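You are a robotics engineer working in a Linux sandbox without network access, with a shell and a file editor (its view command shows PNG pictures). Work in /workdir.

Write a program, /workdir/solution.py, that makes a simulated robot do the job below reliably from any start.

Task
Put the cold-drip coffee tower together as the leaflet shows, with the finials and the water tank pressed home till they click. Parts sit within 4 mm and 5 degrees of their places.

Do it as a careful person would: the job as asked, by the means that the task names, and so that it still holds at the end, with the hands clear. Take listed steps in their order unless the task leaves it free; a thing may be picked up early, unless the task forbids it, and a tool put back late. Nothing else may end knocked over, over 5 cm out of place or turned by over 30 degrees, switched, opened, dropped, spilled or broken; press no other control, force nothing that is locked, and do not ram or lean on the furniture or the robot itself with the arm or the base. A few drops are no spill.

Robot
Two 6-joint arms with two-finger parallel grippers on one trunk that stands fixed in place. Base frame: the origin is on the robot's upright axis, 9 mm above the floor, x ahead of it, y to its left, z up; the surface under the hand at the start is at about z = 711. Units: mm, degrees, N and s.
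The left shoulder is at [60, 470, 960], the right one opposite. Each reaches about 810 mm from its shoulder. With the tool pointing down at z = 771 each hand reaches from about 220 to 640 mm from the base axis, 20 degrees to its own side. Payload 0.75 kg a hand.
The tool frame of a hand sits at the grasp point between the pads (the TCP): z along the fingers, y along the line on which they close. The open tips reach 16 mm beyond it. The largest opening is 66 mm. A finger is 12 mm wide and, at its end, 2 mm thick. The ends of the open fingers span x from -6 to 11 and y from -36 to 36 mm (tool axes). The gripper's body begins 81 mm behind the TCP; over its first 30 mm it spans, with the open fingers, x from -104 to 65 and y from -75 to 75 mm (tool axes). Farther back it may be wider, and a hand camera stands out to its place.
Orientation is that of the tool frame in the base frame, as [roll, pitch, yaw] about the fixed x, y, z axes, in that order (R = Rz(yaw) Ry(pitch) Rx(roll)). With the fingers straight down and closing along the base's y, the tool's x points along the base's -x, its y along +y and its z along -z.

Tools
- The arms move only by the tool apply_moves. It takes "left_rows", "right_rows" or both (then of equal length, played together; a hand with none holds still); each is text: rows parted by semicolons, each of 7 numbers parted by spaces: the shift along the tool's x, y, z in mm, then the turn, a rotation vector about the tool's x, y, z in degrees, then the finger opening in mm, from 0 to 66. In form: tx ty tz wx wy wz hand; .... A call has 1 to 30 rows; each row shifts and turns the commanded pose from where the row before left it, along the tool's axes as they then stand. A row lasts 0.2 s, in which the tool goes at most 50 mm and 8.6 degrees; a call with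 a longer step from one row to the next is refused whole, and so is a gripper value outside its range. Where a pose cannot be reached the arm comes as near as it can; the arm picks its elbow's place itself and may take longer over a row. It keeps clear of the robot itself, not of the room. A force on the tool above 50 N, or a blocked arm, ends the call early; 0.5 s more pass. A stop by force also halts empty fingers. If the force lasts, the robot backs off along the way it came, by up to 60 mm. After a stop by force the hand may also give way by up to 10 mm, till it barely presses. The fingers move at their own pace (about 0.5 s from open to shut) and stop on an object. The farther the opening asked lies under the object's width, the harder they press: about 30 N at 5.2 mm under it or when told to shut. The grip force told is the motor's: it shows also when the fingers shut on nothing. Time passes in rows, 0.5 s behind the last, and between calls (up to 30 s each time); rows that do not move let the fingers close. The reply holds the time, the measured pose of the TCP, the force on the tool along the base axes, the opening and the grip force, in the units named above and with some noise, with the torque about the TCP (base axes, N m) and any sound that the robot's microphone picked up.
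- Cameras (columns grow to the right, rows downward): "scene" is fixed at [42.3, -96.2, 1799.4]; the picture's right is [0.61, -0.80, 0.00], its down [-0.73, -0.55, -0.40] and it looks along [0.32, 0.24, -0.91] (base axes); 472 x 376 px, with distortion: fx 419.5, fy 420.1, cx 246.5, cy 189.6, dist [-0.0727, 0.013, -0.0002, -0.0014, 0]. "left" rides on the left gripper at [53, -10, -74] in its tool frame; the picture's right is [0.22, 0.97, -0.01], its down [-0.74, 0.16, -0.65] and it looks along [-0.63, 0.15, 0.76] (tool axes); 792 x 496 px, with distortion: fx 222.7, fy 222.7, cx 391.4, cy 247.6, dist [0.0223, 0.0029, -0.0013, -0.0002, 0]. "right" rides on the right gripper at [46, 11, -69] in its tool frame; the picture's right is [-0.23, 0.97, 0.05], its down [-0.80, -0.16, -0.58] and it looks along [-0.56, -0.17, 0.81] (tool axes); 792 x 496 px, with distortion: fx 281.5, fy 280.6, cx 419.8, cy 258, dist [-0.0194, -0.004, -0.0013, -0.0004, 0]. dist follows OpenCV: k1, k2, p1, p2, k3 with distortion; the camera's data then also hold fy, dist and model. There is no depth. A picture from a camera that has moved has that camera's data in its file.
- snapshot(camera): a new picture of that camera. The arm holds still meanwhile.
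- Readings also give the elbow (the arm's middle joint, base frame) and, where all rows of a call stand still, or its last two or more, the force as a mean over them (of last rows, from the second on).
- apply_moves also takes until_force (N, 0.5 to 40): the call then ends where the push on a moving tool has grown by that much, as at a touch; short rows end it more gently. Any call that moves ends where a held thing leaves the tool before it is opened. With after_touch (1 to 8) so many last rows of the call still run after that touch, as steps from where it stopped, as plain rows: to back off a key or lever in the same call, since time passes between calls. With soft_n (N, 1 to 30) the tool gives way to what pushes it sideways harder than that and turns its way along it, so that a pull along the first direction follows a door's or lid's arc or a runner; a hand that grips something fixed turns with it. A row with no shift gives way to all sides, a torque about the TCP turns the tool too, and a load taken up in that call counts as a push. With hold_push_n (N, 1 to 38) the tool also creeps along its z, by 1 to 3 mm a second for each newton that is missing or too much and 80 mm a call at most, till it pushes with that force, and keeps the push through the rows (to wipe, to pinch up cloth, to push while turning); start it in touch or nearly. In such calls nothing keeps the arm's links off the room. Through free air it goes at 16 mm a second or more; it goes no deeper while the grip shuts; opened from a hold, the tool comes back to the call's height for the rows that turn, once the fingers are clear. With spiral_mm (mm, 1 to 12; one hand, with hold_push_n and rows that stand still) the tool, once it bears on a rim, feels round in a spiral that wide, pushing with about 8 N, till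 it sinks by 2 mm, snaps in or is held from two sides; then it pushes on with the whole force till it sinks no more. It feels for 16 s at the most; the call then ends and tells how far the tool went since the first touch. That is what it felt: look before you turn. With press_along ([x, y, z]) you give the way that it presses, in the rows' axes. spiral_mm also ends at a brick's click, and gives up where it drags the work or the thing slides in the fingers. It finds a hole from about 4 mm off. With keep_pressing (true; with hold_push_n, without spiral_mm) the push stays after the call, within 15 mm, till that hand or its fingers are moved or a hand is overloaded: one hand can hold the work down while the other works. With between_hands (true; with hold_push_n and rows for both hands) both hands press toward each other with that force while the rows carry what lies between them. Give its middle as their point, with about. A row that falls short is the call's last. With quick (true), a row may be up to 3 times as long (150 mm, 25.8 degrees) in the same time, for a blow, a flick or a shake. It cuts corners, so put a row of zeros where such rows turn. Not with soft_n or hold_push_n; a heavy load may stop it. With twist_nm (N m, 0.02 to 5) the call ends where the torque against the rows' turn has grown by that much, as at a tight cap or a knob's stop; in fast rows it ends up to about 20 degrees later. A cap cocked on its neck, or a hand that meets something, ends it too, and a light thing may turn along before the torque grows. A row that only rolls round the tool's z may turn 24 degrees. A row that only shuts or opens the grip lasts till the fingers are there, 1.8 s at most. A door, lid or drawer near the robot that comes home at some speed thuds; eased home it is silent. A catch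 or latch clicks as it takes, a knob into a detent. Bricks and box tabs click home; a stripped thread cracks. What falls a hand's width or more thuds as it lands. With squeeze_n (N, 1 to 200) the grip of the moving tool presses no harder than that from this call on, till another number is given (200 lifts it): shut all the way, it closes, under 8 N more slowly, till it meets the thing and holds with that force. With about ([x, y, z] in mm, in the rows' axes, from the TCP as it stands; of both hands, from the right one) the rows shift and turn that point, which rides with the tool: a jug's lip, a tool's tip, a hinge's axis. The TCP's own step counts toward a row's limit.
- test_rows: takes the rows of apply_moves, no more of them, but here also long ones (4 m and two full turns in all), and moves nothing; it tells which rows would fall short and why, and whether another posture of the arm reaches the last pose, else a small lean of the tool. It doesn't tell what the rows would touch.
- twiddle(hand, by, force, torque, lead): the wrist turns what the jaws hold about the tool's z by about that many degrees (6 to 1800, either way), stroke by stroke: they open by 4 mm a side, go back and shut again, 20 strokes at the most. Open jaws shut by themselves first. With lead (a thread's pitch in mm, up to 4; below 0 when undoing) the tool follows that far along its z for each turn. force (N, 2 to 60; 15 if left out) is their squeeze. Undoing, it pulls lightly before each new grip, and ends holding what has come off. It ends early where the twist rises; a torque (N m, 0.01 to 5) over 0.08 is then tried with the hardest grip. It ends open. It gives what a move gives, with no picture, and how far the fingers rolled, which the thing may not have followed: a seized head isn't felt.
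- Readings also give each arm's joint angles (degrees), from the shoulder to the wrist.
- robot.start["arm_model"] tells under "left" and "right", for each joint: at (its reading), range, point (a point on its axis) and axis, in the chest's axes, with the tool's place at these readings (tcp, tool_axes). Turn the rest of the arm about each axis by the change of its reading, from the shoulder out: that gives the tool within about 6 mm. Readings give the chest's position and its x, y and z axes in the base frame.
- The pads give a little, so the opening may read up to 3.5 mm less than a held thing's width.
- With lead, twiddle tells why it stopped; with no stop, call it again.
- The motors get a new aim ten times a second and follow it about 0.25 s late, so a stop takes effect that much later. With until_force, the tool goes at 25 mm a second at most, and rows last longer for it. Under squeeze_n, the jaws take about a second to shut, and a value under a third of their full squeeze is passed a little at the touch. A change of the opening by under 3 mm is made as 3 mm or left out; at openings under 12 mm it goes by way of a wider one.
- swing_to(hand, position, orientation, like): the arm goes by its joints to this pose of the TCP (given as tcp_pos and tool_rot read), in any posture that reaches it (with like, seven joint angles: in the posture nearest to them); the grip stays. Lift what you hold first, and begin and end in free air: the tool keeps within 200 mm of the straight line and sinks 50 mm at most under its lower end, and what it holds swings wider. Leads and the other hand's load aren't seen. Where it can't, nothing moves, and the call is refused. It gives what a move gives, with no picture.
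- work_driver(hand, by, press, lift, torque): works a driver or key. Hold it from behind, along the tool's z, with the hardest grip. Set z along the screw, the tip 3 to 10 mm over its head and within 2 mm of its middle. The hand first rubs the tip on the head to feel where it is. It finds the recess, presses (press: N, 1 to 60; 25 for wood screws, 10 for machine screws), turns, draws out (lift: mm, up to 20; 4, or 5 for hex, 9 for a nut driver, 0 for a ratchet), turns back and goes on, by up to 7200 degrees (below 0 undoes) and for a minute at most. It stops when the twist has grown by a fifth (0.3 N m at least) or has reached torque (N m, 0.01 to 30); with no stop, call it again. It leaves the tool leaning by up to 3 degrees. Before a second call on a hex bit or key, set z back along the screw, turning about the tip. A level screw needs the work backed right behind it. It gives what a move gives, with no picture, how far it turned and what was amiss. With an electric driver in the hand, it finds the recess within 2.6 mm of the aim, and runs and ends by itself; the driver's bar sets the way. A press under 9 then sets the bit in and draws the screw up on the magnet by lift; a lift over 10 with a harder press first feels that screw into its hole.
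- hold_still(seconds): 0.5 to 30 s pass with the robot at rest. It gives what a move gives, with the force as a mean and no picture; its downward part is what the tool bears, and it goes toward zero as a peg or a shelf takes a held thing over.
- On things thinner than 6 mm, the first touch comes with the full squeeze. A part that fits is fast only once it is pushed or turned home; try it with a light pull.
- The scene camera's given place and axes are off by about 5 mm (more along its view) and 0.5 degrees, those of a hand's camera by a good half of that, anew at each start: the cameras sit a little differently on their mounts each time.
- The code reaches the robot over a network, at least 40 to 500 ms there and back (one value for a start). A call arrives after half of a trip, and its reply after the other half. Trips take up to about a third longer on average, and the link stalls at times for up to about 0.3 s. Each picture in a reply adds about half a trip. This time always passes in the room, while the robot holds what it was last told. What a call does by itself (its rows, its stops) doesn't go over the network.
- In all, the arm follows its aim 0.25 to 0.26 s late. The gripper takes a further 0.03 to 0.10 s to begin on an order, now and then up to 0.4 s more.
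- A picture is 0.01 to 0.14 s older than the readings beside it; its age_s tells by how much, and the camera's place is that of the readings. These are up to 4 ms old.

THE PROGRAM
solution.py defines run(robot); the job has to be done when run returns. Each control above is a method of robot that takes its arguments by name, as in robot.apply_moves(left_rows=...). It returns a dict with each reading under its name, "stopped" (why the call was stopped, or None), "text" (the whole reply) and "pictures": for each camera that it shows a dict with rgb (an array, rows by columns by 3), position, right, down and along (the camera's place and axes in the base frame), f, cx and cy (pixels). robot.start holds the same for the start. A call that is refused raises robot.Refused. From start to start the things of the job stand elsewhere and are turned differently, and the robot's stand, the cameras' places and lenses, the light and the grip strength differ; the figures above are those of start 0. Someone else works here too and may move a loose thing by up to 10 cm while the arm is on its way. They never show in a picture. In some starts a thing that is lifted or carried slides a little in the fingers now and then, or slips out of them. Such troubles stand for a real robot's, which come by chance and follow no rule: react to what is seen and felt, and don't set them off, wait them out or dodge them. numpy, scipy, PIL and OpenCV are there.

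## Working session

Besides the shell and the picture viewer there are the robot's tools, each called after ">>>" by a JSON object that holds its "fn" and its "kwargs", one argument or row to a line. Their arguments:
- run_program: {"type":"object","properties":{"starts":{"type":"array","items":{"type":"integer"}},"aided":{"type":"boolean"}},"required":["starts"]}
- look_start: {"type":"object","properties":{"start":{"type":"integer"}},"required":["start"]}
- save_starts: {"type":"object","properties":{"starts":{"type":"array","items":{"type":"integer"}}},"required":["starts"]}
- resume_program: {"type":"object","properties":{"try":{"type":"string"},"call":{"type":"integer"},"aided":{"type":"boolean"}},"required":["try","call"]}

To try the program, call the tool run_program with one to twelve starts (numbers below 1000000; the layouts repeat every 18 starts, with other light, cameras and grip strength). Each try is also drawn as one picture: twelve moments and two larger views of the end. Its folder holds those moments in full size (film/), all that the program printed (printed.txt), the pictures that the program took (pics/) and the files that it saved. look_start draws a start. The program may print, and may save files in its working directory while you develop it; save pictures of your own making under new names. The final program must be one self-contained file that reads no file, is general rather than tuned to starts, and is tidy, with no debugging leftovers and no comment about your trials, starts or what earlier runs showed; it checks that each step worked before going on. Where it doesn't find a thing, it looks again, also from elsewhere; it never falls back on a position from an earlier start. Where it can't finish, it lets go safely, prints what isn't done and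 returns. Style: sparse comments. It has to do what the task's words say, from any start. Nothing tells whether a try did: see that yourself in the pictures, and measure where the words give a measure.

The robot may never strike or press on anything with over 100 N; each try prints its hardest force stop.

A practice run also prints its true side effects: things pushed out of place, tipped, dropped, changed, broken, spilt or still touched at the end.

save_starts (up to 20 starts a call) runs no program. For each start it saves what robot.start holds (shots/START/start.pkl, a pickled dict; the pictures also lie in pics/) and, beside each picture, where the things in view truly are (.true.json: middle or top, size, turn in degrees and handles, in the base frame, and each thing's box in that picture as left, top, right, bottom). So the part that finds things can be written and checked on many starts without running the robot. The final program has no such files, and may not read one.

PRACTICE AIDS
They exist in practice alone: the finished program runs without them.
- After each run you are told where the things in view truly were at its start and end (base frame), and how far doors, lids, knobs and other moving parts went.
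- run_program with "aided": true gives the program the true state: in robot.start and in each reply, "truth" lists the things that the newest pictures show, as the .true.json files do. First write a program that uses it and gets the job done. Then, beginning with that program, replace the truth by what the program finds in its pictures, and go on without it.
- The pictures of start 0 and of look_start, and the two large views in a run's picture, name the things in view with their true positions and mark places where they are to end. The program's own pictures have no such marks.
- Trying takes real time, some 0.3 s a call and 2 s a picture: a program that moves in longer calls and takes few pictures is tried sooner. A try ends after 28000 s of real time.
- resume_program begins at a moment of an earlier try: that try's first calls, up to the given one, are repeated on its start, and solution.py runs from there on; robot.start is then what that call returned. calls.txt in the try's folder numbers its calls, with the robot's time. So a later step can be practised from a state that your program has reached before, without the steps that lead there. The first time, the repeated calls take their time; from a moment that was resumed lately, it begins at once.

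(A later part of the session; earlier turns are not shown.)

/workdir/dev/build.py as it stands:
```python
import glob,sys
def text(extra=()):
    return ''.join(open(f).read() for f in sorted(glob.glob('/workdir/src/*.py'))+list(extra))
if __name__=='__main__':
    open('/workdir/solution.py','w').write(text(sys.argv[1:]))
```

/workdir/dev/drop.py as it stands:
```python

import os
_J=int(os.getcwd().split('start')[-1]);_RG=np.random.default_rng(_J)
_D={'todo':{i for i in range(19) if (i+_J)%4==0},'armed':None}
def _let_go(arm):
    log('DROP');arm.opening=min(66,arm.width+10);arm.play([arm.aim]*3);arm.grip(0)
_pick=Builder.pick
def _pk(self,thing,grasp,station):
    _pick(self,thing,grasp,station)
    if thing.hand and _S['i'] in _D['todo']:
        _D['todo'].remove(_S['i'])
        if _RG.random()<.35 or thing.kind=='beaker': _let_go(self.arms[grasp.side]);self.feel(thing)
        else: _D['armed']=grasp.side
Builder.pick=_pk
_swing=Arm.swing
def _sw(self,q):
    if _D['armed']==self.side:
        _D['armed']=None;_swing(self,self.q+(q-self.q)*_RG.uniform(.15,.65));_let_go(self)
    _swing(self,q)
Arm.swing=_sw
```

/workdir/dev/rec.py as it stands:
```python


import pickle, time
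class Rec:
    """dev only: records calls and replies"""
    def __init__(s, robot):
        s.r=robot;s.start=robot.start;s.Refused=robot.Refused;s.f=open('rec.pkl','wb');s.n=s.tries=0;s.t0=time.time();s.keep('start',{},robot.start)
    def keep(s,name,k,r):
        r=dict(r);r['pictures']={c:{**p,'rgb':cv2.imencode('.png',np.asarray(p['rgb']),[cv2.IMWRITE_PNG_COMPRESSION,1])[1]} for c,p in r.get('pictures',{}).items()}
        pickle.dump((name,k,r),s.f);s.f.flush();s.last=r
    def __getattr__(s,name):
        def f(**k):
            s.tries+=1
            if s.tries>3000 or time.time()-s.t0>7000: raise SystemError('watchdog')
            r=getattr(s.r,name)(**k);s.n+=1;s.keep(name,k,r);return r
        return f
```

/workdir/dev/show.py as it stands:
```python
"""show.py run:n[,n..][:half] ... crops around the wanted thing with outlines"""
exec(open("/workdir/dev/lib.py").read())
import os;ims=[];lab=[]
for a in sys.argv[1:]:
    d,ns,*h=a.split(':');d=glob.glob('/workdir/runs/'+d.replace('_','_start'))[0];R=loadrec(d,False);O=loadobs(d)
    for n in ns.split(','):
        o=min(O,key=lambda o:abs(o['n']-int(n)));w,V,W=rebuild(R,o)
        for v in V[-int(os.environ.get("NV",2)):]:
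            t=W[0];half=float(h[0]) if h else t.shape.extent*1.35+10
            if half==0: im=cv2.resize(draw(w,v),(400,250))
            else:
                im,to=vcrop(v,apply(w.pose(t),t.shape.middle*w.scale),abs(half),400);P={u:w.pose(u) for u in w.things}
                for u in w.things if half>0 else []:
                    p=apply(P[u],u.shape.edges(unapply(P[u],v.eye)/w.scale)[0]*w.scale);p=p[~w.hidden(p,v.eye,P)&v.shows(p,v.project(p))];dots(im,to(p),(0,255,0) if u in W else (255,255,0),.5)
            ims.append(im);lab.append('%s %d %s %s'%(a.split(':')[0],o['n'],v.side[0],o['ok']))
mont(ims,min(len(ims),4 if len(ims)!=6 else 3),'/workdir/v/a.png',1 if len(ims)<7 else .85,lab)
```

```bash
cd /workdir; export OMP_NUM_THREADS=1 OPENBLAS_NUM_THREADS=1; (timeout 560 python3 dev/tp.py 0 1 2 3 4 5 026_49 > /tmp/o1 2>&1 &  timeout 560 python3 dev/tp.py 6 7 8 9 10 11 026_50 > /tmp/o2 2>&1; wait); cat /tmp/o1 /tmp/o2 | cut -c1-200 | grep -v '^ '; python3 dev/build.py dev/rec.py dev/e2.py dev/drop.py
```

```text
0 27s [428. 188.] cor r20:5> l0:3 | spr l40:9 | fil r50:18 | fil r10:4> l10:3 | fil r50:11 | tak l80:3 | lid r10:1> l20:1
1 14s [407.  19.] tak l90:4
2 17s [ 353. -109.] tak l60:1
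3 20s [351.   3.] fif r30u:10 | fil l30u:9 | BLOCK tank 5 | tak l60:1
4 28s [400. 111.] cor r40:11 | vaf l30u:13 | fil r10u:4> l10:4 | fil r40u:9 | tak l100:8
5 34s [410. 162.] cor r30u:6> l10:3 | fif l30:15 | spr r50:9 | fil r30:7> l10:3 | fil r10u:4> l10:3 | tak l50:2 | lid r20:2> l20:1
026_49 23s [364. -58.] fil l40:11 | tak l110u:14
6 24s [424.  66.] fif r30u:11 | vaf r10u:4> l20:10 | fil r10u:3> l10:4 | tak l80:3
7 18s [477.  19.] cor r20u:8 | vaf r30u:13> l20u:9 | fil r40:11 | tak l50:1
8 16s [336. -22.] tak l60:1
9 19s [398.  14.] fil l40:17 | tak l50:2
10 18s [323.  43.] tak l80:2
11 17s [352.  70.] fil r40u:12 | fil r30u:9 | tak l80:3
026_50 17s [338.  -4.] tak l50:1
```

>>> {"fn": "run_program", "kwargs": {
  "starts": [37,39,42,44,45,50,51,52],
  "aided": true
}}

```text
start 37: the program ran to its end; ended at 1803 s after 1157 calls; force stops 0; side effects: none; picture: runs/027_start37/film.png
truly, at the start (base frame, mm): tower base middle [411.0, 17.0, 732.0], turned -88.0 degrees; cork coaster middle [404.0, -382.0, 725.0], turned -139.0 degrees; coffee beaker middle [334.0, 333.0, 755.0], turned -111.0 degrees; long tower post middle [570.0, 254.0, 804.0], turned -101.0 degrees; short tower post middle [456.0, 185.0, 784.0], turned -82.0 degrees; long tower post middle [561.0, 203.0, 804.0], turned -101.0 degrees; short tower post middle [472.0, 220.0, 784.0], turned -101.0 degrees; long tower post middle [551.0, 152.0, 804.0], turned -101.0 degrees; short tower post middle [482.0, 271.0, 784.0], turned -101.0 degrees; filter shelf middle [403.0, -240.0, 724.0], turned -115.0 degrees; valve shelf middle [249.0, -175.0, 724.0], turned -87.0 degrees; grounds cup middle [264.0, 90.0, 752.0], turned 18.0 degrees; steel sieve middle [345.0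, 177.0, 741.0], turned 21.0 degrees; drip spreader middle [523.0, -246.0, 728.0], turned 78.0 degrees; drip valve middle [320.0, 410.0, 743.0], turned -168.0 degrees; tank lid middle [282.0, -368.0, 733.0], turned 81.0 degrees
truly, at the end (base frame, mm): tower base middle [411.0, 18.0, 732.0], turned -88.0 degrees; cork coaster middle [412.0, 18.0, 747.0], turned 163.0 degrees; coffee beaker middle [410.0, 19.0, 789.0], turned 146.0 degrees; long tower post middle [379.0, 71.0, 802.0], turned -114.0 degrees; short tower post middle [474.0, 19.0, 912.0], turned -141.0 degrees; long tower post middle [382.0, -37.0, 802.0], turned -147.0 degrees; short tower post middle [382.0, -37.0, 912.0], turned 172.0 degrees; long tower post middle [474.0, 20.0, 802.0], turned -145.0 degrees; short tower post middle [379.0, 70.0, 912.0], turned -88.0 degrees; filter shelf middle [404.0, 5.0, 852.0], turned 151.0 degrees; valve shelf middle [405.0, 3.0, 950.0], turned 152.0 degrees; grounds cup middle [411.0, 19.0, 872.0], turned 80.0 degrees; drip spreader middle [410.0, 18.0, 907.0], turned 64.0 degrees; drip valve middle [412.0, 17.0, 953.0], turned 58.0 degrees; tank lid middle [412.0, 16.0, 1057.0], turned 7.0 degrees; brass finial middle [382.0, -37.0, 964.0], turned -133.0 degrees
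[] cpu 172 mem 303

start 39: the program ran to its end; ended at 1377 s after 1112 calls; force stops 0; side effects: none; picture: runs/027_start39/film.png
truly, at the start (base frame, mm): tower base middle [347.0, 1.0, 723.0], turned -151.0 degrees; cork coaster middle [360.0, -335.0, 716.0], turned 19.0 degrees; coffee beaker middle [273.0, 275.0, 747.0], turned -26.0 degrees; long tower post middle [502.0, 263.0, 797.0], turned -95.0 degrees; short tower post middle [403.0, 165.0, 777.0], turned -95.0 degrees; long tower post middle [497.0, 210.0, 797.0], turned -95.0 degrees; short tower post middle [398.0, 229.0, 777.0], turned -105.0 degrees; long tower post middle [493.0, 157.0, 797.0], turned -95.0 degrees; short tower post middle [422.0, 258.0, 777.0], turned -98.0 degrees; filter shelf middle [228.0, -188.0, 715.0], turned -87.0 degrees; valve shelf middle [403.0, -213.0, 715.0], turned -109.0 degrees; grounds cup middle [556.0, 129.0, 744.0], turned 151.0 degrees; steel sieve middle [284.0, 377.0, 732.0], turned -37.0 degrees; drip spreader middle [209.0, -396.0, 719.0], turned 21.0 degrees; drip valve middle [488.0, 444.0, 727.0], turned -10.0 degrees; tank lid middle [455.0, -316.0, 725.0], turned 56.0 degrees
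truly, at the end (base frame, mm): tower base middle [347.0, 0.0, 723.0], turned -151.0 degrees; cork coaster middle [347.0, 0.0, 739.0], turned 154.0 degrees; coffee beaker middle [347.0, 0.0, 782.0], turned 63.0 degrees; long tower post middle [284.0, 2.0, 794.0], turned 174.0 degrees; short tower post middle [284.0, 2.0, 906.0], turned -4.0 degrees; long tower post middle [380.0, 55.0, 794.0], turned -171.0 degrees; short tower post middle [378.0, -55.0, 906.0], turned 149.0 degrees; long tower post middle [378.0, -55.0, 794.0], turned -141.0 degrees; short tower post middle [380.0, 55.0, 906.0], turned -173.0 degrees; filter shelf middle [355.0, -14.0, 845.0], turned -151.0 degrees; valve shelf middle [356.0, -13.0, 945.0], turned -151.0 degrees; grounds cup middle [348.0, 1.0, 865.0], turned 121.0 degrees; drip spreader middle [348.0, 0.0, 902.0], turned -70.0 degrees; drip valve middle [348.0, 1.0, 948.0], turned -35.0 degrees; tank lid middle [348.0, 0.0, 1053.0], turned 175.0 degrees; brass finial middle [380.0, 55.0, 960.0], turned 99.0 degrees
[] cpu 184 mem 320

start 42: the program ran to its end; ended at 2155 s after 1387 calls; force stops 0; side effects: cd low2 is still touched; picture: runs/027_start42/film.png
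truly, at the start (base frame, mm): tower base middle [426.0, 65.0, 732.0], turned -36.0 degrees; cork coaster middle [275.0, -459.0, 725.0], turned -52.0 degrees; coffee beaker middle [337.0, 491.0, 757.0], turned 20.0 degrees; long tower post middle [476.0, 315.0, 809.0], turned -85.0 degrees; short tower post middle [384.0, 203.0, 788.0], turned -77.0 degrees; long tower post middle [481.0, 260.0, 809.0], turned -85.0 degrees; short tower post middle [398.0, 239.0, 788.0], turned -94.0 degrees; long tower post middle [485.0, 204.0, 809.0], turned -85.0 degrees; short tower post middle [387.0, 292.0, 788.0], turned -94.0 degrees; filter shelf middle [444.0, -137.0, 724.0], turned -99.0 degrees; valve shelf middle [276.0, -152.0, 724.0], turned -80.0 degrees; grounds cup middle [296.0, 326.0, 754.0], turned -18.0 degrees; steel sieve middle [296.0, 398.0, 742.0], turned 176.0 degrees; drip spreader middle [281.0, -307.0, 727.0], turned -119.0 degrees; drip valve middle [223.0, 206.0, 744.0], turned -6.0 degrees; tank lid middle [504.0, -283.0, 733.0], turned -24.0 degrees
truly, at the end (base frame, mm): tower base middle [426.0, 65.0, 732.0], turned -36.0 degrees; cork coaster middle [426.0, 66.0, 748.0], turned -149.0 degrees; coffee beaker middle [426.0, 65.0, 793.0], turned -122.0 degrees; long tower post middle [466.0, 119.0, 807.0], turned -64.0 degrees; short tower post middle [468.0, 119.0, 925.0], turned 44.0 degrees; long tower post middle [454.0, 4.0, 807.0], turned 174.0 degrees; short tower post middle [365.0, 69.0, 801.0], turned 19.0 degrees; long tower post middle [398.0, 330.0, 878.0], turned 138.0 degrees; short tower post middle [458.0, 4.0, 925.0], turned 155.0 degrees; filter shelf middle [435.0, 49.0, 862.0], turned -155.0 degrees; valve shelf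 middle [276.0, -152.0, 724.0], turned -80.0 degrees; grounds cup middle [429.0, 64.0, 883.0], turned 107.0 degrees; drip spreader middle [431.0, 63.0, 922.0], turned 162.0 degrees; drip valve middle [223.0, 206.0, 744.0], turned -6.0 degrees; tank lid middle [504.0, -283.0, 733.0], turned -24.0 degrees; brass finial middle [531.0, -471.0, 728.0], turned 36.0 degrees
solution.py:45: RuntimeWarning: overflow encountered in matmul
  return (points - pose[:3, 3]) @ pose[:3, :3]
solution.py:201: RuntimeWarning: invalid value encountered in scalar multiply
  cosine = (r0 + (r1 - r0) * (eye[2] - z0) / (z1 - z0)) / (np.hypot(*eye[:2]) + 1e-6)
solution.py:201: RuntimeWarning: invalid value encountered in scalar divide
  cosine = (r0 + (r1 - r0) * (eye[2] - z0) / (z1 - z0)) / (np.hypot(*eye[:2]) + 1e-6)
solution.py:848: RuntimeWarning: overflow encountered in matmul
  near = ~out & ((rays @ middle).clip(0) ** 2 >= middle @ middle - (shape.extent * self.scale) ** 2)
solution.py:768: RuntimeWarning: overflow encountered in matmul
  thing.anchor = motion @ self.local(thing)
solution.py:85: RuntimeWarning: invalid value encountered in matmul
  return frame(turn(step[3:]) @ pose[:3, :3], pose[:3, 3] + step[:3])
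11 crash

start 44: the program ran to its end; ended at 1613 s after 1101 calls; force stops 0; side effects: none; picture: runs/027_start44/film.png
truly, at the start (base frame, mm): tower base middle [337.0, -19.0, 726.0], turned -101.0 degrees; cork coaster middle [468.0, -399.0, 720.0], turned -109.0 degrees; coffee beaker middle [281.0, 181.0, 750.0], turned -166.0 degrees; long tower post middle [459.0, 248.0, 798.0], turned -84.0 degrees; short tower post middle [381.0, 135.0, 779.0], turned -84.0 degrees; long tower post middle [464.0, 197.0, 798.0], turned -84.0 degrees; short tower post middle [367.0, 173.0, 779.0], turned -87.0 degrees; long tower post middle [470.0, 145.0, 798.0], turned -84.0 degrees; short tower post middle [361.0, 225.0, 779.0], turned -85.0 degrees; filter shelf middle [456.0, -239.0, 719.0], turned -65.0 degrees; valve shelf middle [315.0, -287.0, 719.0], turned 114.0 degrees; grounds cup middle [389.0, 411.0, 747.0], turned -74.0 degrees; steel sieve middle [563.0, -354.0, 735.0], turned -24.0 degrees; drip spreader middle [383.0, -477.0, 722.0], turned 51.0 degrees; drip valve middle [674.0, 271.0, 738.0], turned 79.0 degrees; tank lid middle [531.0, 55.0, 728.0], turned -146.0 degrees
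truly, at the end (base frame, mm): tower base middle [337.0, -19.0, 726.0], turned -101.0 degrees; cork coaster middle [337.0, -20.0, 742.0], turned 0.0 degrees; coffee beaker middle [336.0, -21.0, 784.0], turned -117.0 degrees; short tower post middle [398.0, -32.0, 906.0], turned 24.0 degrees; short tower post middle [297.0, -66.0, 906.0], turned 172.0 degrees; long tower post middle [398.0, -31.0, 796.0], turned -140.0 degrees; filter shelf middle [353.0, -22.0, 846.0], turned -101.0 degrees; valve shelf middle [353.0, -23.0, 944.0], turned -101.0 degrees; grounds cup middle [338.0, -20.0, 866.0], turned 138.0 degrees; drip valve middle [338.0, -20.0, 947.0], turned 8.0 degrees; tank lid middle [338.0, -20.0, 1050.0], turned 172.0 degrees; brass finial middle [398.0, -32.0, 958.0], turned -23.0 degrees; brass finial middle [318.0, 39.0, 959.0], turned 153.0 degrees; brass finial middle [297.0, -66.0, 958.0], turned 79.0 degrees; water tank middle [338.0, -20.0, 1000.0], turned -104.0 degrees
['a finial has not clicked'] cpu 158 mem 326

start 45: the program ran to its end; ended at 2206 s after 1469 calls; force stops 0; side effects: none; picture: runs/027_start45/film.png
truly, at the start (base frame, mm): tower base middle [403.0, 14.0, 723.0], turned -87.0 degrees; cork coaster middle [321.0, -321.0, 717.0], turned -84.0 degrees; coffee beaker middle [553.0, 361.0, 746.0], turned -157.0 degrees; long tower post middle [490.0, 291.0, 791.0], turned -85.0 degrees; short tower post middle [417.0, 176.0, 773.0], turned -78.0 degrees; long tower post middle [494.0, 242.0, 791.0], turned -85.0 degrees; short tower post middle [402.0, 246.0, 773.0], turned -76.0 degrees; long tower post middle [498.0, 193.0, 791.0], turned -85.0 degrees; short tower post middle [400.0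, 284.0, 773.0], turned -85.0 degrees; filter shelf middle [425.0, -176.0, 716.0], turned -105.0 degrees; valve shelf middle [279.0, -191.0, 716.0], turned -86.0 degrees; grounds cup middle [284.0, 266.0, 743.0], turned -98.0 degrees; steel sieve middle [359.0, 485.0, 732.0], turned -178.0 degrees; drip spreader middle [336.0, -401.0, 720.0], turned -4.0 degrees; drip valve middle [316.0, 181.0, 734.0], turned -174.0 degrees; tank lid middle [477.0, -372.0, 725.0], turned -135.0 degrees
truly, at the end (base frame, mm): tower base middle [403.0, 14.0, 723.0], turned -87.0 degrees; cork coaster middle [403.0, 15.0, 738.0], turned 160.0 degrees; coffee beaker middle [403.0, 14.0, 778.0], turned -142.0 degrees; long tower post middle [376.0, -38.0, 789.0], turned -81.0 degrees; short tower post middle [462.0, 17.0, 893.0], turned -118.0 degrees; long tower post middle [371.0, 63.0, 789.0], turned -16.0 degrees; short tower post middle [376.0, -39.0, 893.0], turned 151.0 degrees; long tower post middle [461.0, 17.0, 789.0], turned -143.0 degrees; short tower post middle [371.0, 63.0, 893.0], turned -38.0 degrees; filter shelf middle [397.0, 1.0, 836.0], turned 153.0 degrees; valve shelf middle [396.0, 0.0, 929.0], turned 153.0 degrees; grounds cup middle [404.0, 14.0, 855.0], turned -21.0 degrees; drip spreader middle [404.0, 13.0, 889.0], turned 135.0 degrees; drip valve middle [403.0, 13.0, 932.0], turned -126.0 degrees; tank lid middle [403.0, 14.0, 1029.0], turned -13.0 degrees; brass finial middle [371.0, 63.0, 942.0], turned -135.0 degrees
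[] cpu 319 mem 353

start 50: the program ran to its end; ended at 1537 s after 1139 calls; force stops 0; side effects: cd shelf is still touched; picture: runs/027_start50/film.png
truly, at the start (base frame, mm): tower base middle [338.0, -3.0, 727.0], turned -94.0 degrees; cork coaster middle [255.0, -364.0, 720.0], turned -103.0 degrees; coffee beaker middle [209.0, 366.0, 751.0], turned -159.0 degrees; long tower post middle [442.0, 290.0, 801.0], turned -83.0 degrees; short tower post middle [361.0, 186.0, 781.0], turned -80.0 degrees; long tower post middle [449.0, 237.0, 801.0], turned -83.0 degrees; short tower post middle [368.0, 236.0, 781.0], turned -87.0 degrees; long tower post middle [456.0, 183.0, 801.0], turned -83.0 degrees; short tower post middle [353.0, 279.0, 781.0], turned -83.0 degrees; filter shelf middle [430.0, -167.0, 719.0], turned -93.0 degrees; valve shelf middle [248.0, -169.0, 719.0], turned -83.0 degrees; grounds cup middle [232.0, 278.0, 748.0], turned 166.0 degrees; steel sieve middle [529.0, 355.0, 736.0], turned 125.0 degrees; drip spreader middle [588.0, -181.0, 723.0], turned 172.0 degrees; drip valve middle [255.0, 164.0, 739.0], turned -55.0 degrees; tank lid middle [585.0, -331.0, 728.0], turned 156.0 degrees
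truly, at the end (base frame, mm): tower base middle [325.0, -23.0, 727.0], turned -70.0 degrees; cork coaster middle [325.0, -22.0, 743.0], turned -143.0 degrees; coffee beaker middle [326.0, -21.0, 786.0], turned 161.0 degrees; long tower post middle [558.0, 41.0, 724.0], turned -29.0 degrees; short tower post middle [361.0, 186.0, 781.0], turned -80.0 degrees; long tower post middle [385.0, -1.0, 799.0], turned -132.0 degrees; short tower post middle [368.0, 236.0, 781.0], turned -87.0 degrees; long tower post middle [276.0, 18.0, 799.0], turned -41.0 degrees; short tower post middle [353.0, 279.0, 781.0], turned -83.0 degrees; filter shelf middle [440.0, -198.0, 924.0], turned -146.0 degrees; valve shelf middle [248.0, -169.0, 719.0], turned -83.0 degrees; grounds cup middle [232.0, 278.0, 748.0], turned 166.0 degrees; steel sieve middle [529.0, 355.0, 736.0], turned 125.0 degrees; drip spreader middle [588.0, -181.0, 723.0], turned 172.0 degrees; drip valve middle [255.0, 164.0, 739.0], turned -55.0 degrees; tank lid middle [585.0, -331.0, 728.0], turned 156.0 degrees
solution.py:45: RuntimeWarning: overflow encountered in matmul
  return (points - pose[:3, 3]) @ pose[:3, :3]
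solution.py:201: RuntimeWarning: invalid value encountered in scalar multiply
  cosine = (r0 + (r1 - r0) * (eye[2] - z0) / (z1 - z0)) / (np.hypot(*eye[:2]) + 1e-6)
solution.py:201: RuntimeWarning: invalid value encountered in scalar divide
  cosine = (r0 + (r1 - r0) * (eye[2] - z0) / (z1 - z0)) / (np.hypot(*eye[:2]) + 1e-6)
solution.py:848: RuntimeWarning: overflow encountered in matmul
  near = ~out & ((rays @ middle).clip(0) ** 2 >= middle @ middle - (shape.extent * self.scale) ** 2)
solution.py:37: RuntimeWarning: overflow encountered in matmul
  return frame(pose[:3, :3].T, -pose[:3, :3].T @ pose[:3, 3])
solution.py:1846: RuntimeWarning: invalid value encountered in matmul
  world.carry(tower, pose @ inverse(world.pose(self.base)))
solution.py:768: RuntimeWarning: overflow encountered in matmul
  thing.anchor = motion @ self.local(thing)
5 crash

start 51: the program ran to its end; ended at 2759 s after 1608 calls; force stops 0; side effects: none; picture: runs/027_start51/film.png
truly, at the start (base frame, mm): tower base middle [378.0, -124.0, 723.0], turned -162.0 degrees; cork coaster middle [241.0, -401.0, 717.0], turned 40.0 degrees; coffee beaker middle [281.0, 287.0, 746.0], turned -21.0 degrees; long tower post middle [519.0, 160.0, 793.0], turned -95.0 degrees; short tower post middle [427.0, 55.0, 774.0], turned -93.0 degrees; long tower post middle [515.0, 111.0, 793.0], turned -95.0 degrees; short tower post middle [428.0, 103.0, 774.0], turned -92.0 degrees; long tower post middle [510.0, 61.0, 793.0], turned -95.0 degrees; short tower post middle [429.0, 168.0, 774.0], turned -95.0 degrees; filter shelf middle [387.0, -319.0, 716.0], turned -106.0 degrees; valve shelf middle [263.0, -264.0, 716.0], turned -90.0 degrees; grounds cup middle [377.0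, 212.0, 743.0], turned 68.0 degrees; steel sieve middle [640.0, 165.0, 732.0], turned -132.0 degrees; drip spreader middle [483.0, -519.0, 719.0], turned -48.0 degrees; drip valve middle [284.0, 81.0, 734.0], turned 41.0 degrees; tank lid middle [609.0, -453.0, 725.0], turned -176.0 degrees
truly, at the end (base frame, mm): tower base middle [378.0, -123.0, 723.0], turned -161.0 degrees; cork coaster middle [378.0, -123.0, 738.0], turned -4.0 degrees; coffee beaker middle [377.0, -123.0, 779.0], turned 57.0 degrees; long tower post middle [320.0, -111.0, 791.0], turned -91.0 degrees; short tower post middle [398.0, -179.0, 896.0], turned -46.0 degrees; long tower post middle [397.0, -180.0, 791.0], turned -25.0 degrees; short tower post middle [319.0, -111.0, 896.0], turned 163.0 degrees; filter shelf middle [383.0, -137.0, 838.0], turned -162.0 degrees; valve shelf middle [364.0, -120.0, 933.0], turned 79.0 degrees; grounds cup middle [378.0, -122.0, 858.0], turned 117.0 degrees; drip spreader middle [378.0, -123.0, 892.0], turned 30.0 degrees; drip valve middle [379.0, -123.0, 936.0], turned -32.0 degrees; tank lid middle [609.0, -453.0, 725.0], turned -176.0 degrees; brass finial middle [417.0, -78.0, 947.0], turned 112.0 degrees; brass finial middle [398.0, -179.0, 947.0], turned -13.0 degrees; brass finial middle [319.0, -111.0, 947.0], turned 110.0 degrees
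17 the tank is nowhere in sight
['a tank is not in place', 'a lid is not in place'] cpu 677 mem 384

start 52: the program ran to its end; ended at 5375 s after 3000 calls; force stops 0; side effects: none; picture: runs/027_start52/film.png
truly, at the start (base frame, mm): tower base middle [362.0, 40.0, 731.0], turned 124.0 degrees; cork coaster middle [265.0, -298.0, 724.0], turned -158.0 degrees; coffee beaker middle [288.0, 322.0, 757.0], turned 25.0 degrees; long tower post middle [561.0, 288.0, 809.0], turned -98.0 degrees; short tower post middle [462.0, 205.0, 788.0], turned -113.0 degrees; long tower post middle [553.0, 232.0, 809.0], turned -98.0 degrees; short tower post middle [464.0, 245.0, 788.0], turned -98.0 degrees; long tower post middle [545.0, 176.0, 809.0], turned -98.0 degrees; short tower post middle [461.0, 291.0, 788.0], turned -109.0 degrees; filter shelf middle [415.0, -178.0, 723.0], turned -92.0 degrees; valve shelf middle [268.0, -146.0, 723.0], turned -98.0 degrees; grounds cup middle [403.0, 429.0, 753.0], turned 44.0 degrees; steel sieve middle [365.0, 218.0, 741.0], turned -62.0 degrees; drip spreader middle [594.0, -233.0, 727.0], turned 52.0 degrees; drip valve middle [537.0, 341.0, 744.0], turned 74.0 degrees; tank lid middle [422.0, -283.0, 733.0], turned -35.0 degrees
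truly, at the end (base frame, mm): tower base middle [363.0, 40.0, 731.0], turned 123.0 degrees; cork coaster middle [363.0, 41.0, 748.0], turned 71.0 degrees; coffee beaker middle [362.0, 41.0, 793.0], turned 103.0 degrees; long tower post middle [359.0, 107.0, 807.0], turned 101.0 degrees; short tower post middle [423.0, 10.0, 925.0], turned 144.0 degrees; long tower post middle [307.0, 3.0, 807.0], turned -170.0 degrees; short tower post middle [306.0, 3.0, 925.0], turned 160.0 degrees; long tower post middle [423.0, 10.0, 807.0], turned -141.0 degrees; short tower post middle [359.0, 107.0, 925.0], turned 149.0 degrees; filter shelf middle [378.0, 33.0, 860.0], turned -116.0 degrees; valve shelf middle [349.0, 30.0, 966.0], turned 123.0 degrees; grounds cup middle [363.0, 41.0, 882.0], turned 62.0 degrees; drip spreader middle [363.0, 41.0, 920.0], turned 54.0 degrees; drip valve middle [363.0, 39.0, 970.0], turned -1.0 degrees; tank lid middle [422.0, -283.0, 733.0], turned -35.0 degrees; brass finial middle [359.0, 107.0, 982.0], turned 173.0 degrees
17 crash
```

```bash
cd /workdir; python3 dev/ev.py 027
```

```text
027_37 203 DROP | 207 LOST long post* | 283 peck longx2 | 455 DROP | 457 LOST sieve* | 668 DROP | 671 LOST short post* | 883 DROP | 886 LOST finial* 
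027_39 131 DROP | 133 LOST beaker* | 333 DROP | 336 LOST filter shelf* | 560 DROP | 562 LOST short post* | 769 DROP | 772 LOST finial* | 1012 DROP | 1014 LOST tank* 
027_42 178 DROP | 181 LOST long post* | 197 false short | 212 stray shortx2 | 228 LOST tank | 344 peck long | 358 LOST long postx3 | 760 peck filterSx5 | 969 DROP | 972 LOST cup* | 1129 LOST short postx2 | 1236 DROP | 1238 LOST short post* | 1333 LOST basex2 
027_44 94 DROP | 96 LOST coaster* | 276 DROP | 278 LOST long post* | 493 DROP | 496 LOST spreader* | 709 DROP | 711 LOST valve shelf* | 958 DROP | 961 LOST valve* 
027_45 209 DROP | 212 LOST long post* | 423 DROP | 426 LOST sieve* | 509 T:no hand can bring sieve to | 509 LOST sieve | 531 false sieve | 540 T:no hand can bring sieve to | 540 LOST sieve | 553 false sievex4 | 685 T:no hand can bring sieve to | 685 LOST sieve | 707 false sieve | 817 LOST stand | 1035 DROP | 1038 LOST short post* | 1247 DROP | 1250 LOST finial* | 1373 peck valve 
027_50 164 DROP | 167 LOST long post* | 294 T:no hand can bring long pos | 294 PUSH | 298 STOPx4 | 304 LOST long post | 678 peck filterSx3 | 698 short | 700 LOST base | 701 short | 759 peck filterSx3 | 827 LOST short post | 980 peck filterSx5 | 1115 LOST base | 1116 short 
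027_51 127 DROP | 129 LOST beaker* | 197 LOST tank | 356 DROP | 358 LOST filter shelf* | 510 peck sieve | 569 DROP | 571 LOST short post* | 779 DROP | 781 LOST finial* | 992 DROP | 996 LOST tank* | 1088 T:no hand can bring tank to  | 1088 LOST tank | 1102 T:no hand can bring tank to  | 1102 LOST tank | 1228 T:no hand can bring tank to  | 1228 LOST tank | 1353 T:no hand can bring tank to  | 1353 LOST tank | 1478 false tankx2 | 1606 T:tank is nowhere in sight 
027_52 95 DROP | 98 LOST coaster* | 302 DROP | 305 LOST long post* | 326 stray valve | 562 DROP | 566 LOST spreader* | 788 DROP | 791 LOST valve shelf* | 1007 T:no hand can bring valve to | 1007 PUSH | 1030 LOST valve | 1065 DROP | 1067 LOST tank* | 1210 false tank | 1287 T:no hand can bring tank to  | 1287 LOST tank | 1424 T:no hand can bring tank to  | 1424 LOST tank | 1553 T:no hand can bring tank to  | 1553 LOST tank | 1682 T:no hand can bring tank to  | 1682 LOST tank | 1805 T:no hand can bring tank to  ...
```

```bash
cd /workdir; export OMP_NUM_THREADS=1 OPENBLAS_NUM_THREADS=1; G='DROP|LOST|found|false|stray|TROUBLE|PUSH|STOP|refused|RELAY|LONG| end '; grep -E "$G" runs/027_start50/log.txt | awk -F/ '$1>160 && $1<680' | cut -c1-130;echo; grep -E "$G" runs/027_start42/log.txt | awk -F/ '$1>170 && $1<760' | cut -c1-100
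```

```text
164/220 DROP
167/224   LOST long post [402.1  -5.7 851.1] left  
202/227   found long post [505.7  76.9   9.9] [ 1.  0. -0.]
213/227 LONG POST left lean 20  cost 1.0 skew 0
252/368   end [ 0.5 -0.1  0.1 -0.  -0.2 -0. ]
252/368 LONG POST left lean 20  cost 0.9 skew 0
294/423   end [-0.  -0.4  0.2  0.1 -0.1  0. ]
294/423   TROUBLE no hand can bring the long post to its place
294/423   PUSH left [-53.2  27.7   0. ]
298/451   swing STOP False [0.4 5.1 1.5 1.2 0.8 1.1]
300/453   swing STOP False [0.3 5.2 1.6 0.8 0.4 0.9]
302/455   swing STOP False [0.3 5.3 1.4 0.8 0.6 1. ]
304/457   swing STOP False [0.3 5.3 1.3 0.7 0.7 1.1]
304/457   LOST long post [505.4  77.4 724.4] None  
327/457   found long post [497.8 113.2  10.1] [ 0.9  0.3 -0. ]
336/457 LONG POST left lean 80  cost 26.9 skew 36
379/569   end [-0.4  0.8  0.6  0.4 -0.4  0. ]
430/635   end [-1.  -0.8 -4.5  6.  -5.7 -0.4]
479/697   end [-1.3 -1.  -4.2  7.  -5.9  0.2]
528/759   end [-1.7 -0.9 -3.9  9.5 -6.1  1.8]
578/821   end [-1.6 -1.5 -3.6  9.6 -6.5  2.3]
630/886   end [-1.2 -0.5 -3.9  5.7 -5.7  1.9]

178/232 DROP
181/237   LOST long post [485.6 205.5 993.8] left heard: thud 
197/237   false short post [613.5 109.9  10.5] [ 0.1 -1.  -0. ]
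212/237   found long post [333.  241.4  11.5] [ 1.  -0.3  0. ]
212/237   stray short post [381.7 203.8  69.7] [0. 0. 1.]
212/237   stray short post [396.3 239.6  69.8] [0. 0. 1.]
221/237 LONG POST left lean 20  cost 1.0 skew 0
228/332   LOST tank [525.7 393.5 750.2] None heard: thud 
253/335   found tank [527.  392.7  31.5] [0.4 0.9 0. ]
260/335 LONG POST left lean 20  cost 1.1 skew 0
301/441   end [ 0.5 -0.6  0.1 -0.2 -0.1  0. ]
301/441 LONG POST left lean 20  cost 0.7 skew 0
351/499   end [ 0.9  0.2 -0.7  0.2  0.2 -0. ]
351/499 LONG POST left lean 90  cost 37.1 skew 36
358/541   LOST long post [332.2 240.9 729.1] None  
379/544   found long post [327.7 242.6  10.1] [-1.   0.3 -0. ]
386/544 LONG POST left lean 110  cost 23.3 skew 0
398/647   LOST long post [325.5 243.6 729.1] None  
438/651   found long post [316.9 246.4  10.6] [-1.   0.3  0. ]
447/651 LONG POST left lean 120  cost 25.6 skew 0
459/783   LOST long post [327.  243.8 729.3] None  
482/788   found long post [319.4 246.   10.6] [-1.   0.3 -0. ]
489/788 LONG POST left lean 120  cost 26.7 skew 0
500/895 LONG POST left lean 110  cost 26.4 skew 0
513/944   RELAY [187.3  67.7 728.9] 6.123233995736766e-17
526/963 LONG POST right lean 60  cost 4.8 skew 0
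570/1022   end [-0.2  0.3  0.  -0.   0.2  0. ]
570/1022 LONG POST left lean 20  cost 0.7 skew 0
610/1072   end [ 0.8  0.   0.4  0.   0.2 -0. ]
657/1128   end [ 0.6  1.2 -3.9 -1.3 -9.9 -0.2]
706/1195   end [ 1.1  0.5 -3.7 -0.8 -9.8  0. ]
```

```bash
cd /workdir; export OMP_NUM_THREADS=1 OPENBLAS_NUM_THREADS=1; grep -vE "inch|near$" runs/027_start50/log.txt | awk -F/ '$1>=336 && $1<=430' | cut -c1-100 | grep -vE "glide|in hand"; grep -vE "inch|near$" runs/027_start42/log.txt | awk -F/ '($1>=344 && $1<=351)||$1==301' | cut -c1-100; python3 dev/show.py 027_50:379,400:140 027_42:351,570:140
```

```text
336/457     searched 0.85 0.85
336/457     searched 0.84 0.84
336/457   obs beaker 0.84 tower 0.85 
336/457   inspected [ 0.8  0.2 -0.9]
336/457 LONG POST left lean 80  cost 26.9 skew 36
341/457     searched 0.75 0.75
341/457   obs long post 0.75 tower 1.00 
343/525     searched 0.72 0.73
343/525   obs long post 0.72 tower 1.00 
351/534   grip 19.4 of 20.6 [ 0.5 -1.3 -2.9 -0.3  0.7 -0.3]
353/536     searched 0.72 1.17
353/536   obs long post 1.17 tower 1.00 
360/536     searched 0.72 0.73
360/536   obs long post 1.08 tower 0.72 
363/555     searched 0.75 0.74
363/555   obs long post 1.02 tower 0.75 
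372/565   at 0 [-0.6  0.2  0.3  0.2  0.8 -0.4]
374/565     searched 0.77 0.76
374/565   obs long post 0.98 tower 0.77 
374/565   seen at [-0.1  0.4  0.2  0.3  0.6 -0. ]
379/569     searched 0.78 0.78
379/569     searched 0.77 1.10
379/569   obs long post 1.10 tower 0.78 
379/569   end [-0.4  0.8  0.6  0.4 -0.4  0. ]
387/569     searched 0.82 0.82
387/569   obs beaker 0.82 tower 0.88 
387/569   inspected [ 0.7 -0.8 -0.6]
387/569 saved 5
387/569 FILTER SHELF right lean 0  cost 2.3 skew 0
392/569   obs filter shelf 1.23 tower 1.00 
394/599   obs filter shelf 1.03 tower 1.00 
399/605   grip 25.1 of 25.2 [-0.6 -0.3  0.2  0.1 -0.   0.3]
401/607     searched 0.32 1.02
401/607   obs filter shelf 1.02 tower 1.00 
407/607     searched 0.85 0.83
407/607   obs filter shelf 1.12 tower 0.85 
410/616     searched 0.79 0.79
410/616   obs filter shelf 1.19 tower 0.79 
423/630   at 0 [-0.2  0.7  0.1  0.4 -0.4 -0.2]
425/630     searched 0.82 0.81
425/630   obs filter shelf 1.17 tower 0.82 
425/630   seen at [-0.1  0.4 -0.   0.2 -0.4  0. ]
430/635     searched 0.62 0.62
430/635     searched 0.43 0.63
430/635   obs filter shelf 0.63 tower 0.62 
430/635   end [-1.  -0.8 -4.5  6.  -5.7 -0.4]
301/441   obs long post 1.05 tower 0.91 
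301/441   end [ 0.5 -0.6  0.1 -0.2 -0.1  0. ]
301/441 saved 3
301/441 LONG POST left lean 20  cost 0.7 skew 0
344/495   at 1 [ 0.9 -0.3  0.1 -0.   0.1  0.1]
346/495   obs long post 1.04 tower 0.87 
346/495   in hand [ 0.1  0.2 -1.7 -0.1  0.1  0.1]
346/495   seen at [ 0.5 -0.3  0.1 -0.   0.2  0. ]
348/499     glide [-1.5  0.2  1.4 -0.4 -0.  -0.2] [-0.7 -0.5 -2. ] 
351/499     searched 0.80 0.80
351/499   obs long post 1.02 tower 0.80 
351/499   end [ 0.9  0.2 -0.7  0.2  0.2 -0. ]
351/499 saved 4
351/499 LONG POST left lean 90  cost 37.1 skew 36
```

View /workdir/v/a.png

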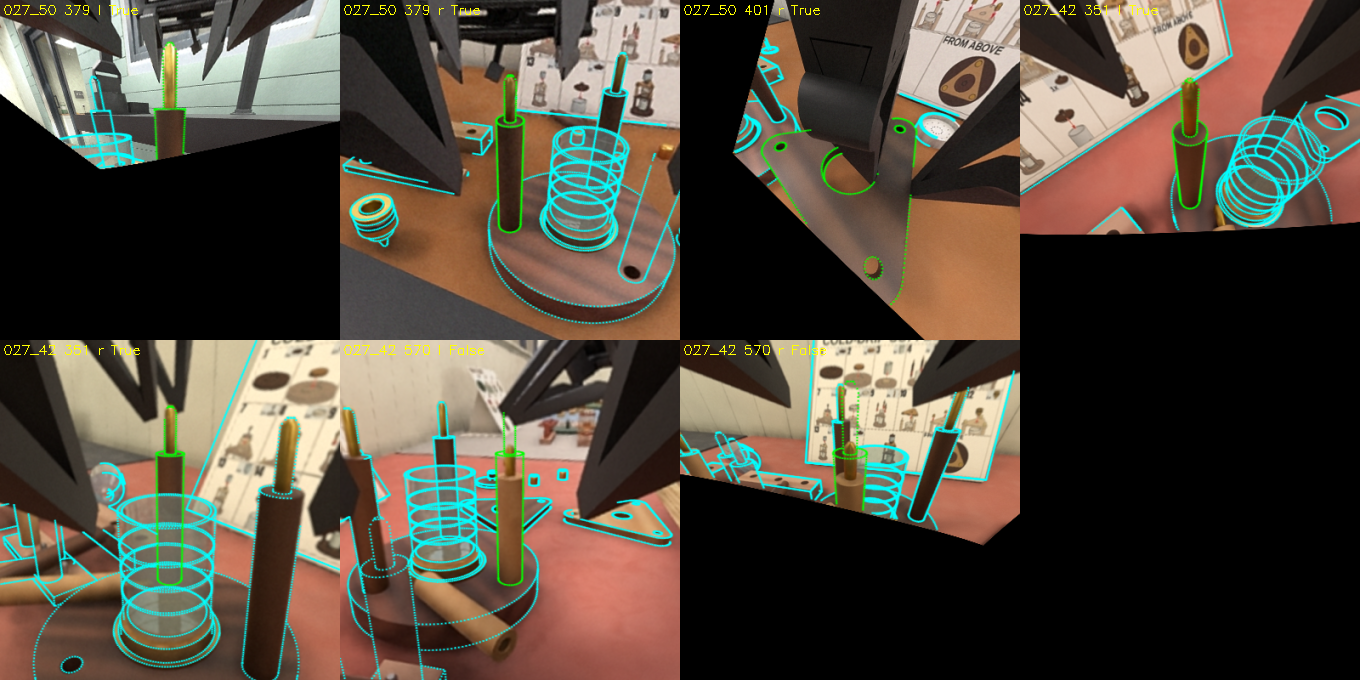

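```bash
cd /workdir; export OMP_NUM_THREADS=1 OPENBLAS_NUM_THREADS=1; for d in runs/02[67]_*; do awk '/FINIAL|TANK/{k=$2" "$3" "$5; n=0} / press /{n++; l=$0} / end /&&n{ match(l,/\] \[[^]]*\]/); split(substr(l,RSTART+3,RLENGTH-4),f," "); printf "%s:%d/%s%s  ", substr(k,1,1), n, f[3], (l~/snap/?"":"!!"); n=0}' $d/log.txt 2>/dev/null; echo ${d#runs/}; done;  awk '/FINIAL/{b=""} {b=b"\n"$0} / press /{n++} / end /{if(n>22) print b; n=0}' runs/027_start44/log.txt | grep -vE "near|searched" | cut -c1-120 | tail -n +14 | awk 'NR<20 || NR%3==0' | head -50
```

```text
F:2/6.  F:1/4.7  026_start37
026_start38
F:8/24.8  F:8/27.3  F:7/26.2  T:5/19.  026_start40
F:29/40.9!!  F:7/24.7  F:16/31.  026_start44
F:2/9.9  T:5/15.9  026_start47
026_start49
026_start50
F:4/12.5  F:17/39.7!!  T:5/19.9  027_start37
F:5/15.8  F:8/28.  T:6/22.5  027_start39
027_start42
F:29/43.7!!  F:6/20.4  F:9/28.9  T:3/13.3  027_start44
F:6/22.5  F:6/22.7  F:8/29.8  T:5/20.5  027_start45
027_start50
F:7/22.6  F:8/24.8  F:6/19.2  027_start51
F:7/31.6  F:4/14.2  F:3/11.7  027_start52
776/1137   in hand [-0.1  0.   0.7 -0.3  4.3  0. ]
783/1137   obs finial 0.98 tower 1.01 
783/1137   in hand [ 0.2  0.3 -0.7 -0.5  1.2  0.1]
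784/1158     glide [-0.2 -0.1  1.8  0.3 -0.1  0.1] [0.2 0.3 2.1] 
786/1158   obs finial 0.77 tower 0.98 
786/1158   in hand [ 0.2  0.3 -0.7 -0.6  1.4  0.1]
787/1160       inch [  0.    0.3 -10.7] step 2.5 owed -0.6 [ 0.6 -0.1  1.7] 
788/1162       inch [-0.5 -0.7 -7.7] step 2.5 owed -0.5 [ 0.4 -0.1  2.1] 
789/1163       inch [ 0.2  0.7 -4.7] step 2.5 owed -0.5 [ 3.7  5.5 -0.1] 
790/1164       inch [ 0.2  0.4 -2.4] step 2.4 owed 0.1 [-1.1  0.3  0.6] 
791/1165       inch [-0.3 -0.8 -0.8] step 2.2 owed 0.6 [0.9 0.  2.2] 
792/1166       inch [-0.1 -0.   1.7] step 1.1 owed -1.0 [ 2.2  4.1 -0.6] 
793/1167       inch [ 0.4  0.2 -3.9] step 3.1 owed 0.8 [0.3 0.7 1.1] 
794/1169       inch [ 0.2  0.1 -2.3] step 2.2 owed 1.1 [-0.8  0.1  0. ] 
795/1170       inch [-0.9 -1.8 -1.9] step 2.2 owed 2.6 [1.1 2.4 8.9] 
796/1171   at 0 [ 1.1  2.1  2.2  0.3 -0.1  0.1]
797/1172       press [-0.3 -0.4 -0.3 -0.2  0.1 -0. ] [0.7 1.3 3.6] 16.8  
798/1174       press [-0.1 -0.1 -0.5 -0.1  0.  -0. ] [ 1.1  1.6 10. ] 16.8  
799/1175       press [-1.1 -1.4 -0.8 -0.2  0.1  0. ] [-0.2 -0.5 13.5] 16.8  
801/1178       press [-0.8 -1.1 -1.  -0.1 -0.  -0. ] [-0.7  0.3 18. ] 16.8  
804/1182       press [-0.9 -1.2 -3.8 -0.2  0.2 -0. ] [-2.1 -3.  30.8] 16.5  
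807/1186       press [-0.9 -0.4 -4.1 -0.1  0.   0.1] [-1.6 -1.1 41.2] 16.5  
812/1193       inch [-0.1 -0.5  0.1] step 2.2 owed 0.1 [ 0.9 -0.5  1.4] 
816/1198       press [-0.4 -0.2 -0.9 -0.  -0.1  0.1] [-0.8  1.3 18.9] 16.7  
819/1202       press [-1.1 -0.9 -3.9 -0.2  0.1  0.1] [-0.2 -0.1 27.1] 16.2  
822/1207       press [-0.6 -0.7 -4.3 -0.1 -0.   0. ] [-0.5  0.2 39.6] 16.0  
827/1214       inch [ 0.   1.3 -1.3] step 2.4 owed 0.7 [2.9 5.6 0.4] 
831/1219       press [-1.2 -0.6 -3.2 -0.3 -0.1  0.2] [ 0.1 -0.1  8. ] 15.8  
834/1223       press [-0.8 -0.7 -3.6 -0.1  0.1  0.1] [-0.7  1.2 19.5] 16.0  
837/1227       press [-0.7 -0.7 -3.9 -0.3 -0.1  0.1] [-1.3 -1.1 31.2] 16.0  
842/1235     glide [-0.8 -1.1  0.   0.   0.1 -0.2] [-0.6 -0.1 -2.4] 
```

```bash
cd /workdir; export OMP_NUM_THREADS=1 OPENBLAS_NUM_THREADS=1; G='DROP|LOST|found|false|stray|examined'; grep -E "$G" runs/027_start51/log.txt | awk -F/ '$1>990 && $1<1230' | cut -c1-110;echo; grep -E "$G" runs/027_start52/log.txt | awk -F/ '$1>1060 && $1<1425' | cut -c1-110; echo; grep -E "$G" runs/027_start45/log.txt | awk -F/ '$1>420 && $1<740' | cut -c1-90 | grep -v LOST; NV=2 python3 dev/show.py 027_51:1088:130 027_52:1287:130 027_45:509,730:80
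```

```text
992/1477 DROP
996/1491   LOST tank [ 346.4  -81.9 1161.8] left  
1088/1491   examined tank 88:93/1.38 90:81/1.26 90:81/1.25 92:75/1.20 90:60/0.92 88:59/1.02 89:58/0.90 87:35/0
1088/1491   found tank [746.2 370.8  27.9] [-0.8  0.6  0. ]
1088/1491   LOST tank [746.2 370.8 738.4] None  
1102/1664   examined tank 91:79/1.21 86:60/1.22 90:59/1.09 90:55/0.97 90:54/1.03 89:51/1.03 90:28/0.68 54:23/0
1102/1664   found tank [726.5 388.   28.4] [ 0.8 -0.6 -0. ]
1102/1664   LOST tank [726.5 388.  738.9] None  
1228/1664   examined tank 90:86/1.30 90:85/1.30 90:77/1.32 89:73/1.30 87:70/1.39 86:69/1.38 90:56/1.06 90:37/0
1228/1664   found tank [727.3 390.4  26.3] [ 0.8 -0.6 -0. ]
1228/1664   LOST tank [727.3 390.4 736.8] None  

1065/1583 DROP
1067/1587   LOST tank [654.2 389.7 824.4] left heard: thud heard: snap
1210/1587   examined tank 180:24/0.55 64:24/0.58 174:17/0.53 54:15/0.47 167:14/0.76 90:13/0.47 180:10/0.56 90:
1210/1587   false tank [178.3 207.8  46.8] [ 0.  0. -1.]
1218/1587   examined tank 0:39/0.74 180:29/0.61 90:19/0.52 90:17/0.51 0:15/0.48 88:14/0.47 168:11/0.46 180:10/
1218/1587   found tank [ 819.8 -495.4   46.8] [0. 0. 1.]
1287/2012   LOST tank [ 819.7 -495.   764.1] None  
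1424/2012   examined tank 90:36/0.84 83:33/0.86 90:30/0.82 84:28/0.83 180:25/0.61 0:23/0.64 90:21/0.92 88:21/0
1424/2012   found tank [163.8 135.7  30.9] [-0.1 -1.   0. ]
1424/2012   LOST tank [163.8 135.7 748.2] None  

423/635 DROP
509/639   examined sieve 111:28/0.57 113:28/0.60 111:26/0.55 104:13/0.47 91:13/0.48 111:-0
509/639   found sieve [676.9  -9.   13.3] [ 0.7 -0.7 -0.3]
531/639   examined sieve 111:18/0.48 110:7/0.42 111:5/0.38 111:0/0.34 111:-5/0.28 70:-5/0.
531/639   false sieve [633.9 271.5  12.6] [ 0.5  0.8 -0.4]
540/639   examined sieve 97:20/0.85 106:13/0.67 111:10/0.54 114:6/0.44 111:5/0.41 111:-2/0
540/639   found sieve [657.6 137.5  19.7] [ 0.1  1.  -0.1]
553/639   examined sieve 103:1/0.34 104:-3/0.30 24:-6/0.27 111:-8/0.25 111:-8/0.20 115:-8/
553/639   false sieve [733.1 247.4   7.3] [ 0.7 -0.7 -0.2]
563/639   examined sieve 111:-0/0.00 0:-0/0.00 0:-0/0.00 111:-0/0.00 111:-0/0.00 111:-0/0.
563/639   false sieve [743.7 -39.9  12.6] [ 0.5  0.8 -0.4]
563/639   examined sieve 111:-0/0.00 0:-0/0.00 0:-0/0.00 111:-0/0.00 111:-0/0.00 111:-0/0.
563/639   false sieve [744.5 -40.3  12.6] [ 0.5  0.8 -0.4]
572/639   examined sieve 97:11/0.48 122:6/0.43 111:3/0.37 111:2/0.38 111:2/0.36 126:-0/0.3
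572/639   false sieve [636.5 241.6  18.5] [ 0.3 -0.9 -0.1]
685/639   examined sieve 111:41/0.66 111:40/0.66 110:38/0.64 102:26/0.62 111:20/0.57 111:1
685/639   found sieve [675.9  -6.5  13.1] [ 0.5  0.8 -0.4]
707/639   examined sieve 80:10/0.42 111:5/0.42 12:2/0.40 111:-0/0.33 111:-1/0.33 0:-2/0.31
707/639   false sieve [632.6 247.3  20.9] [ 0.2 -1.   0.2]
```

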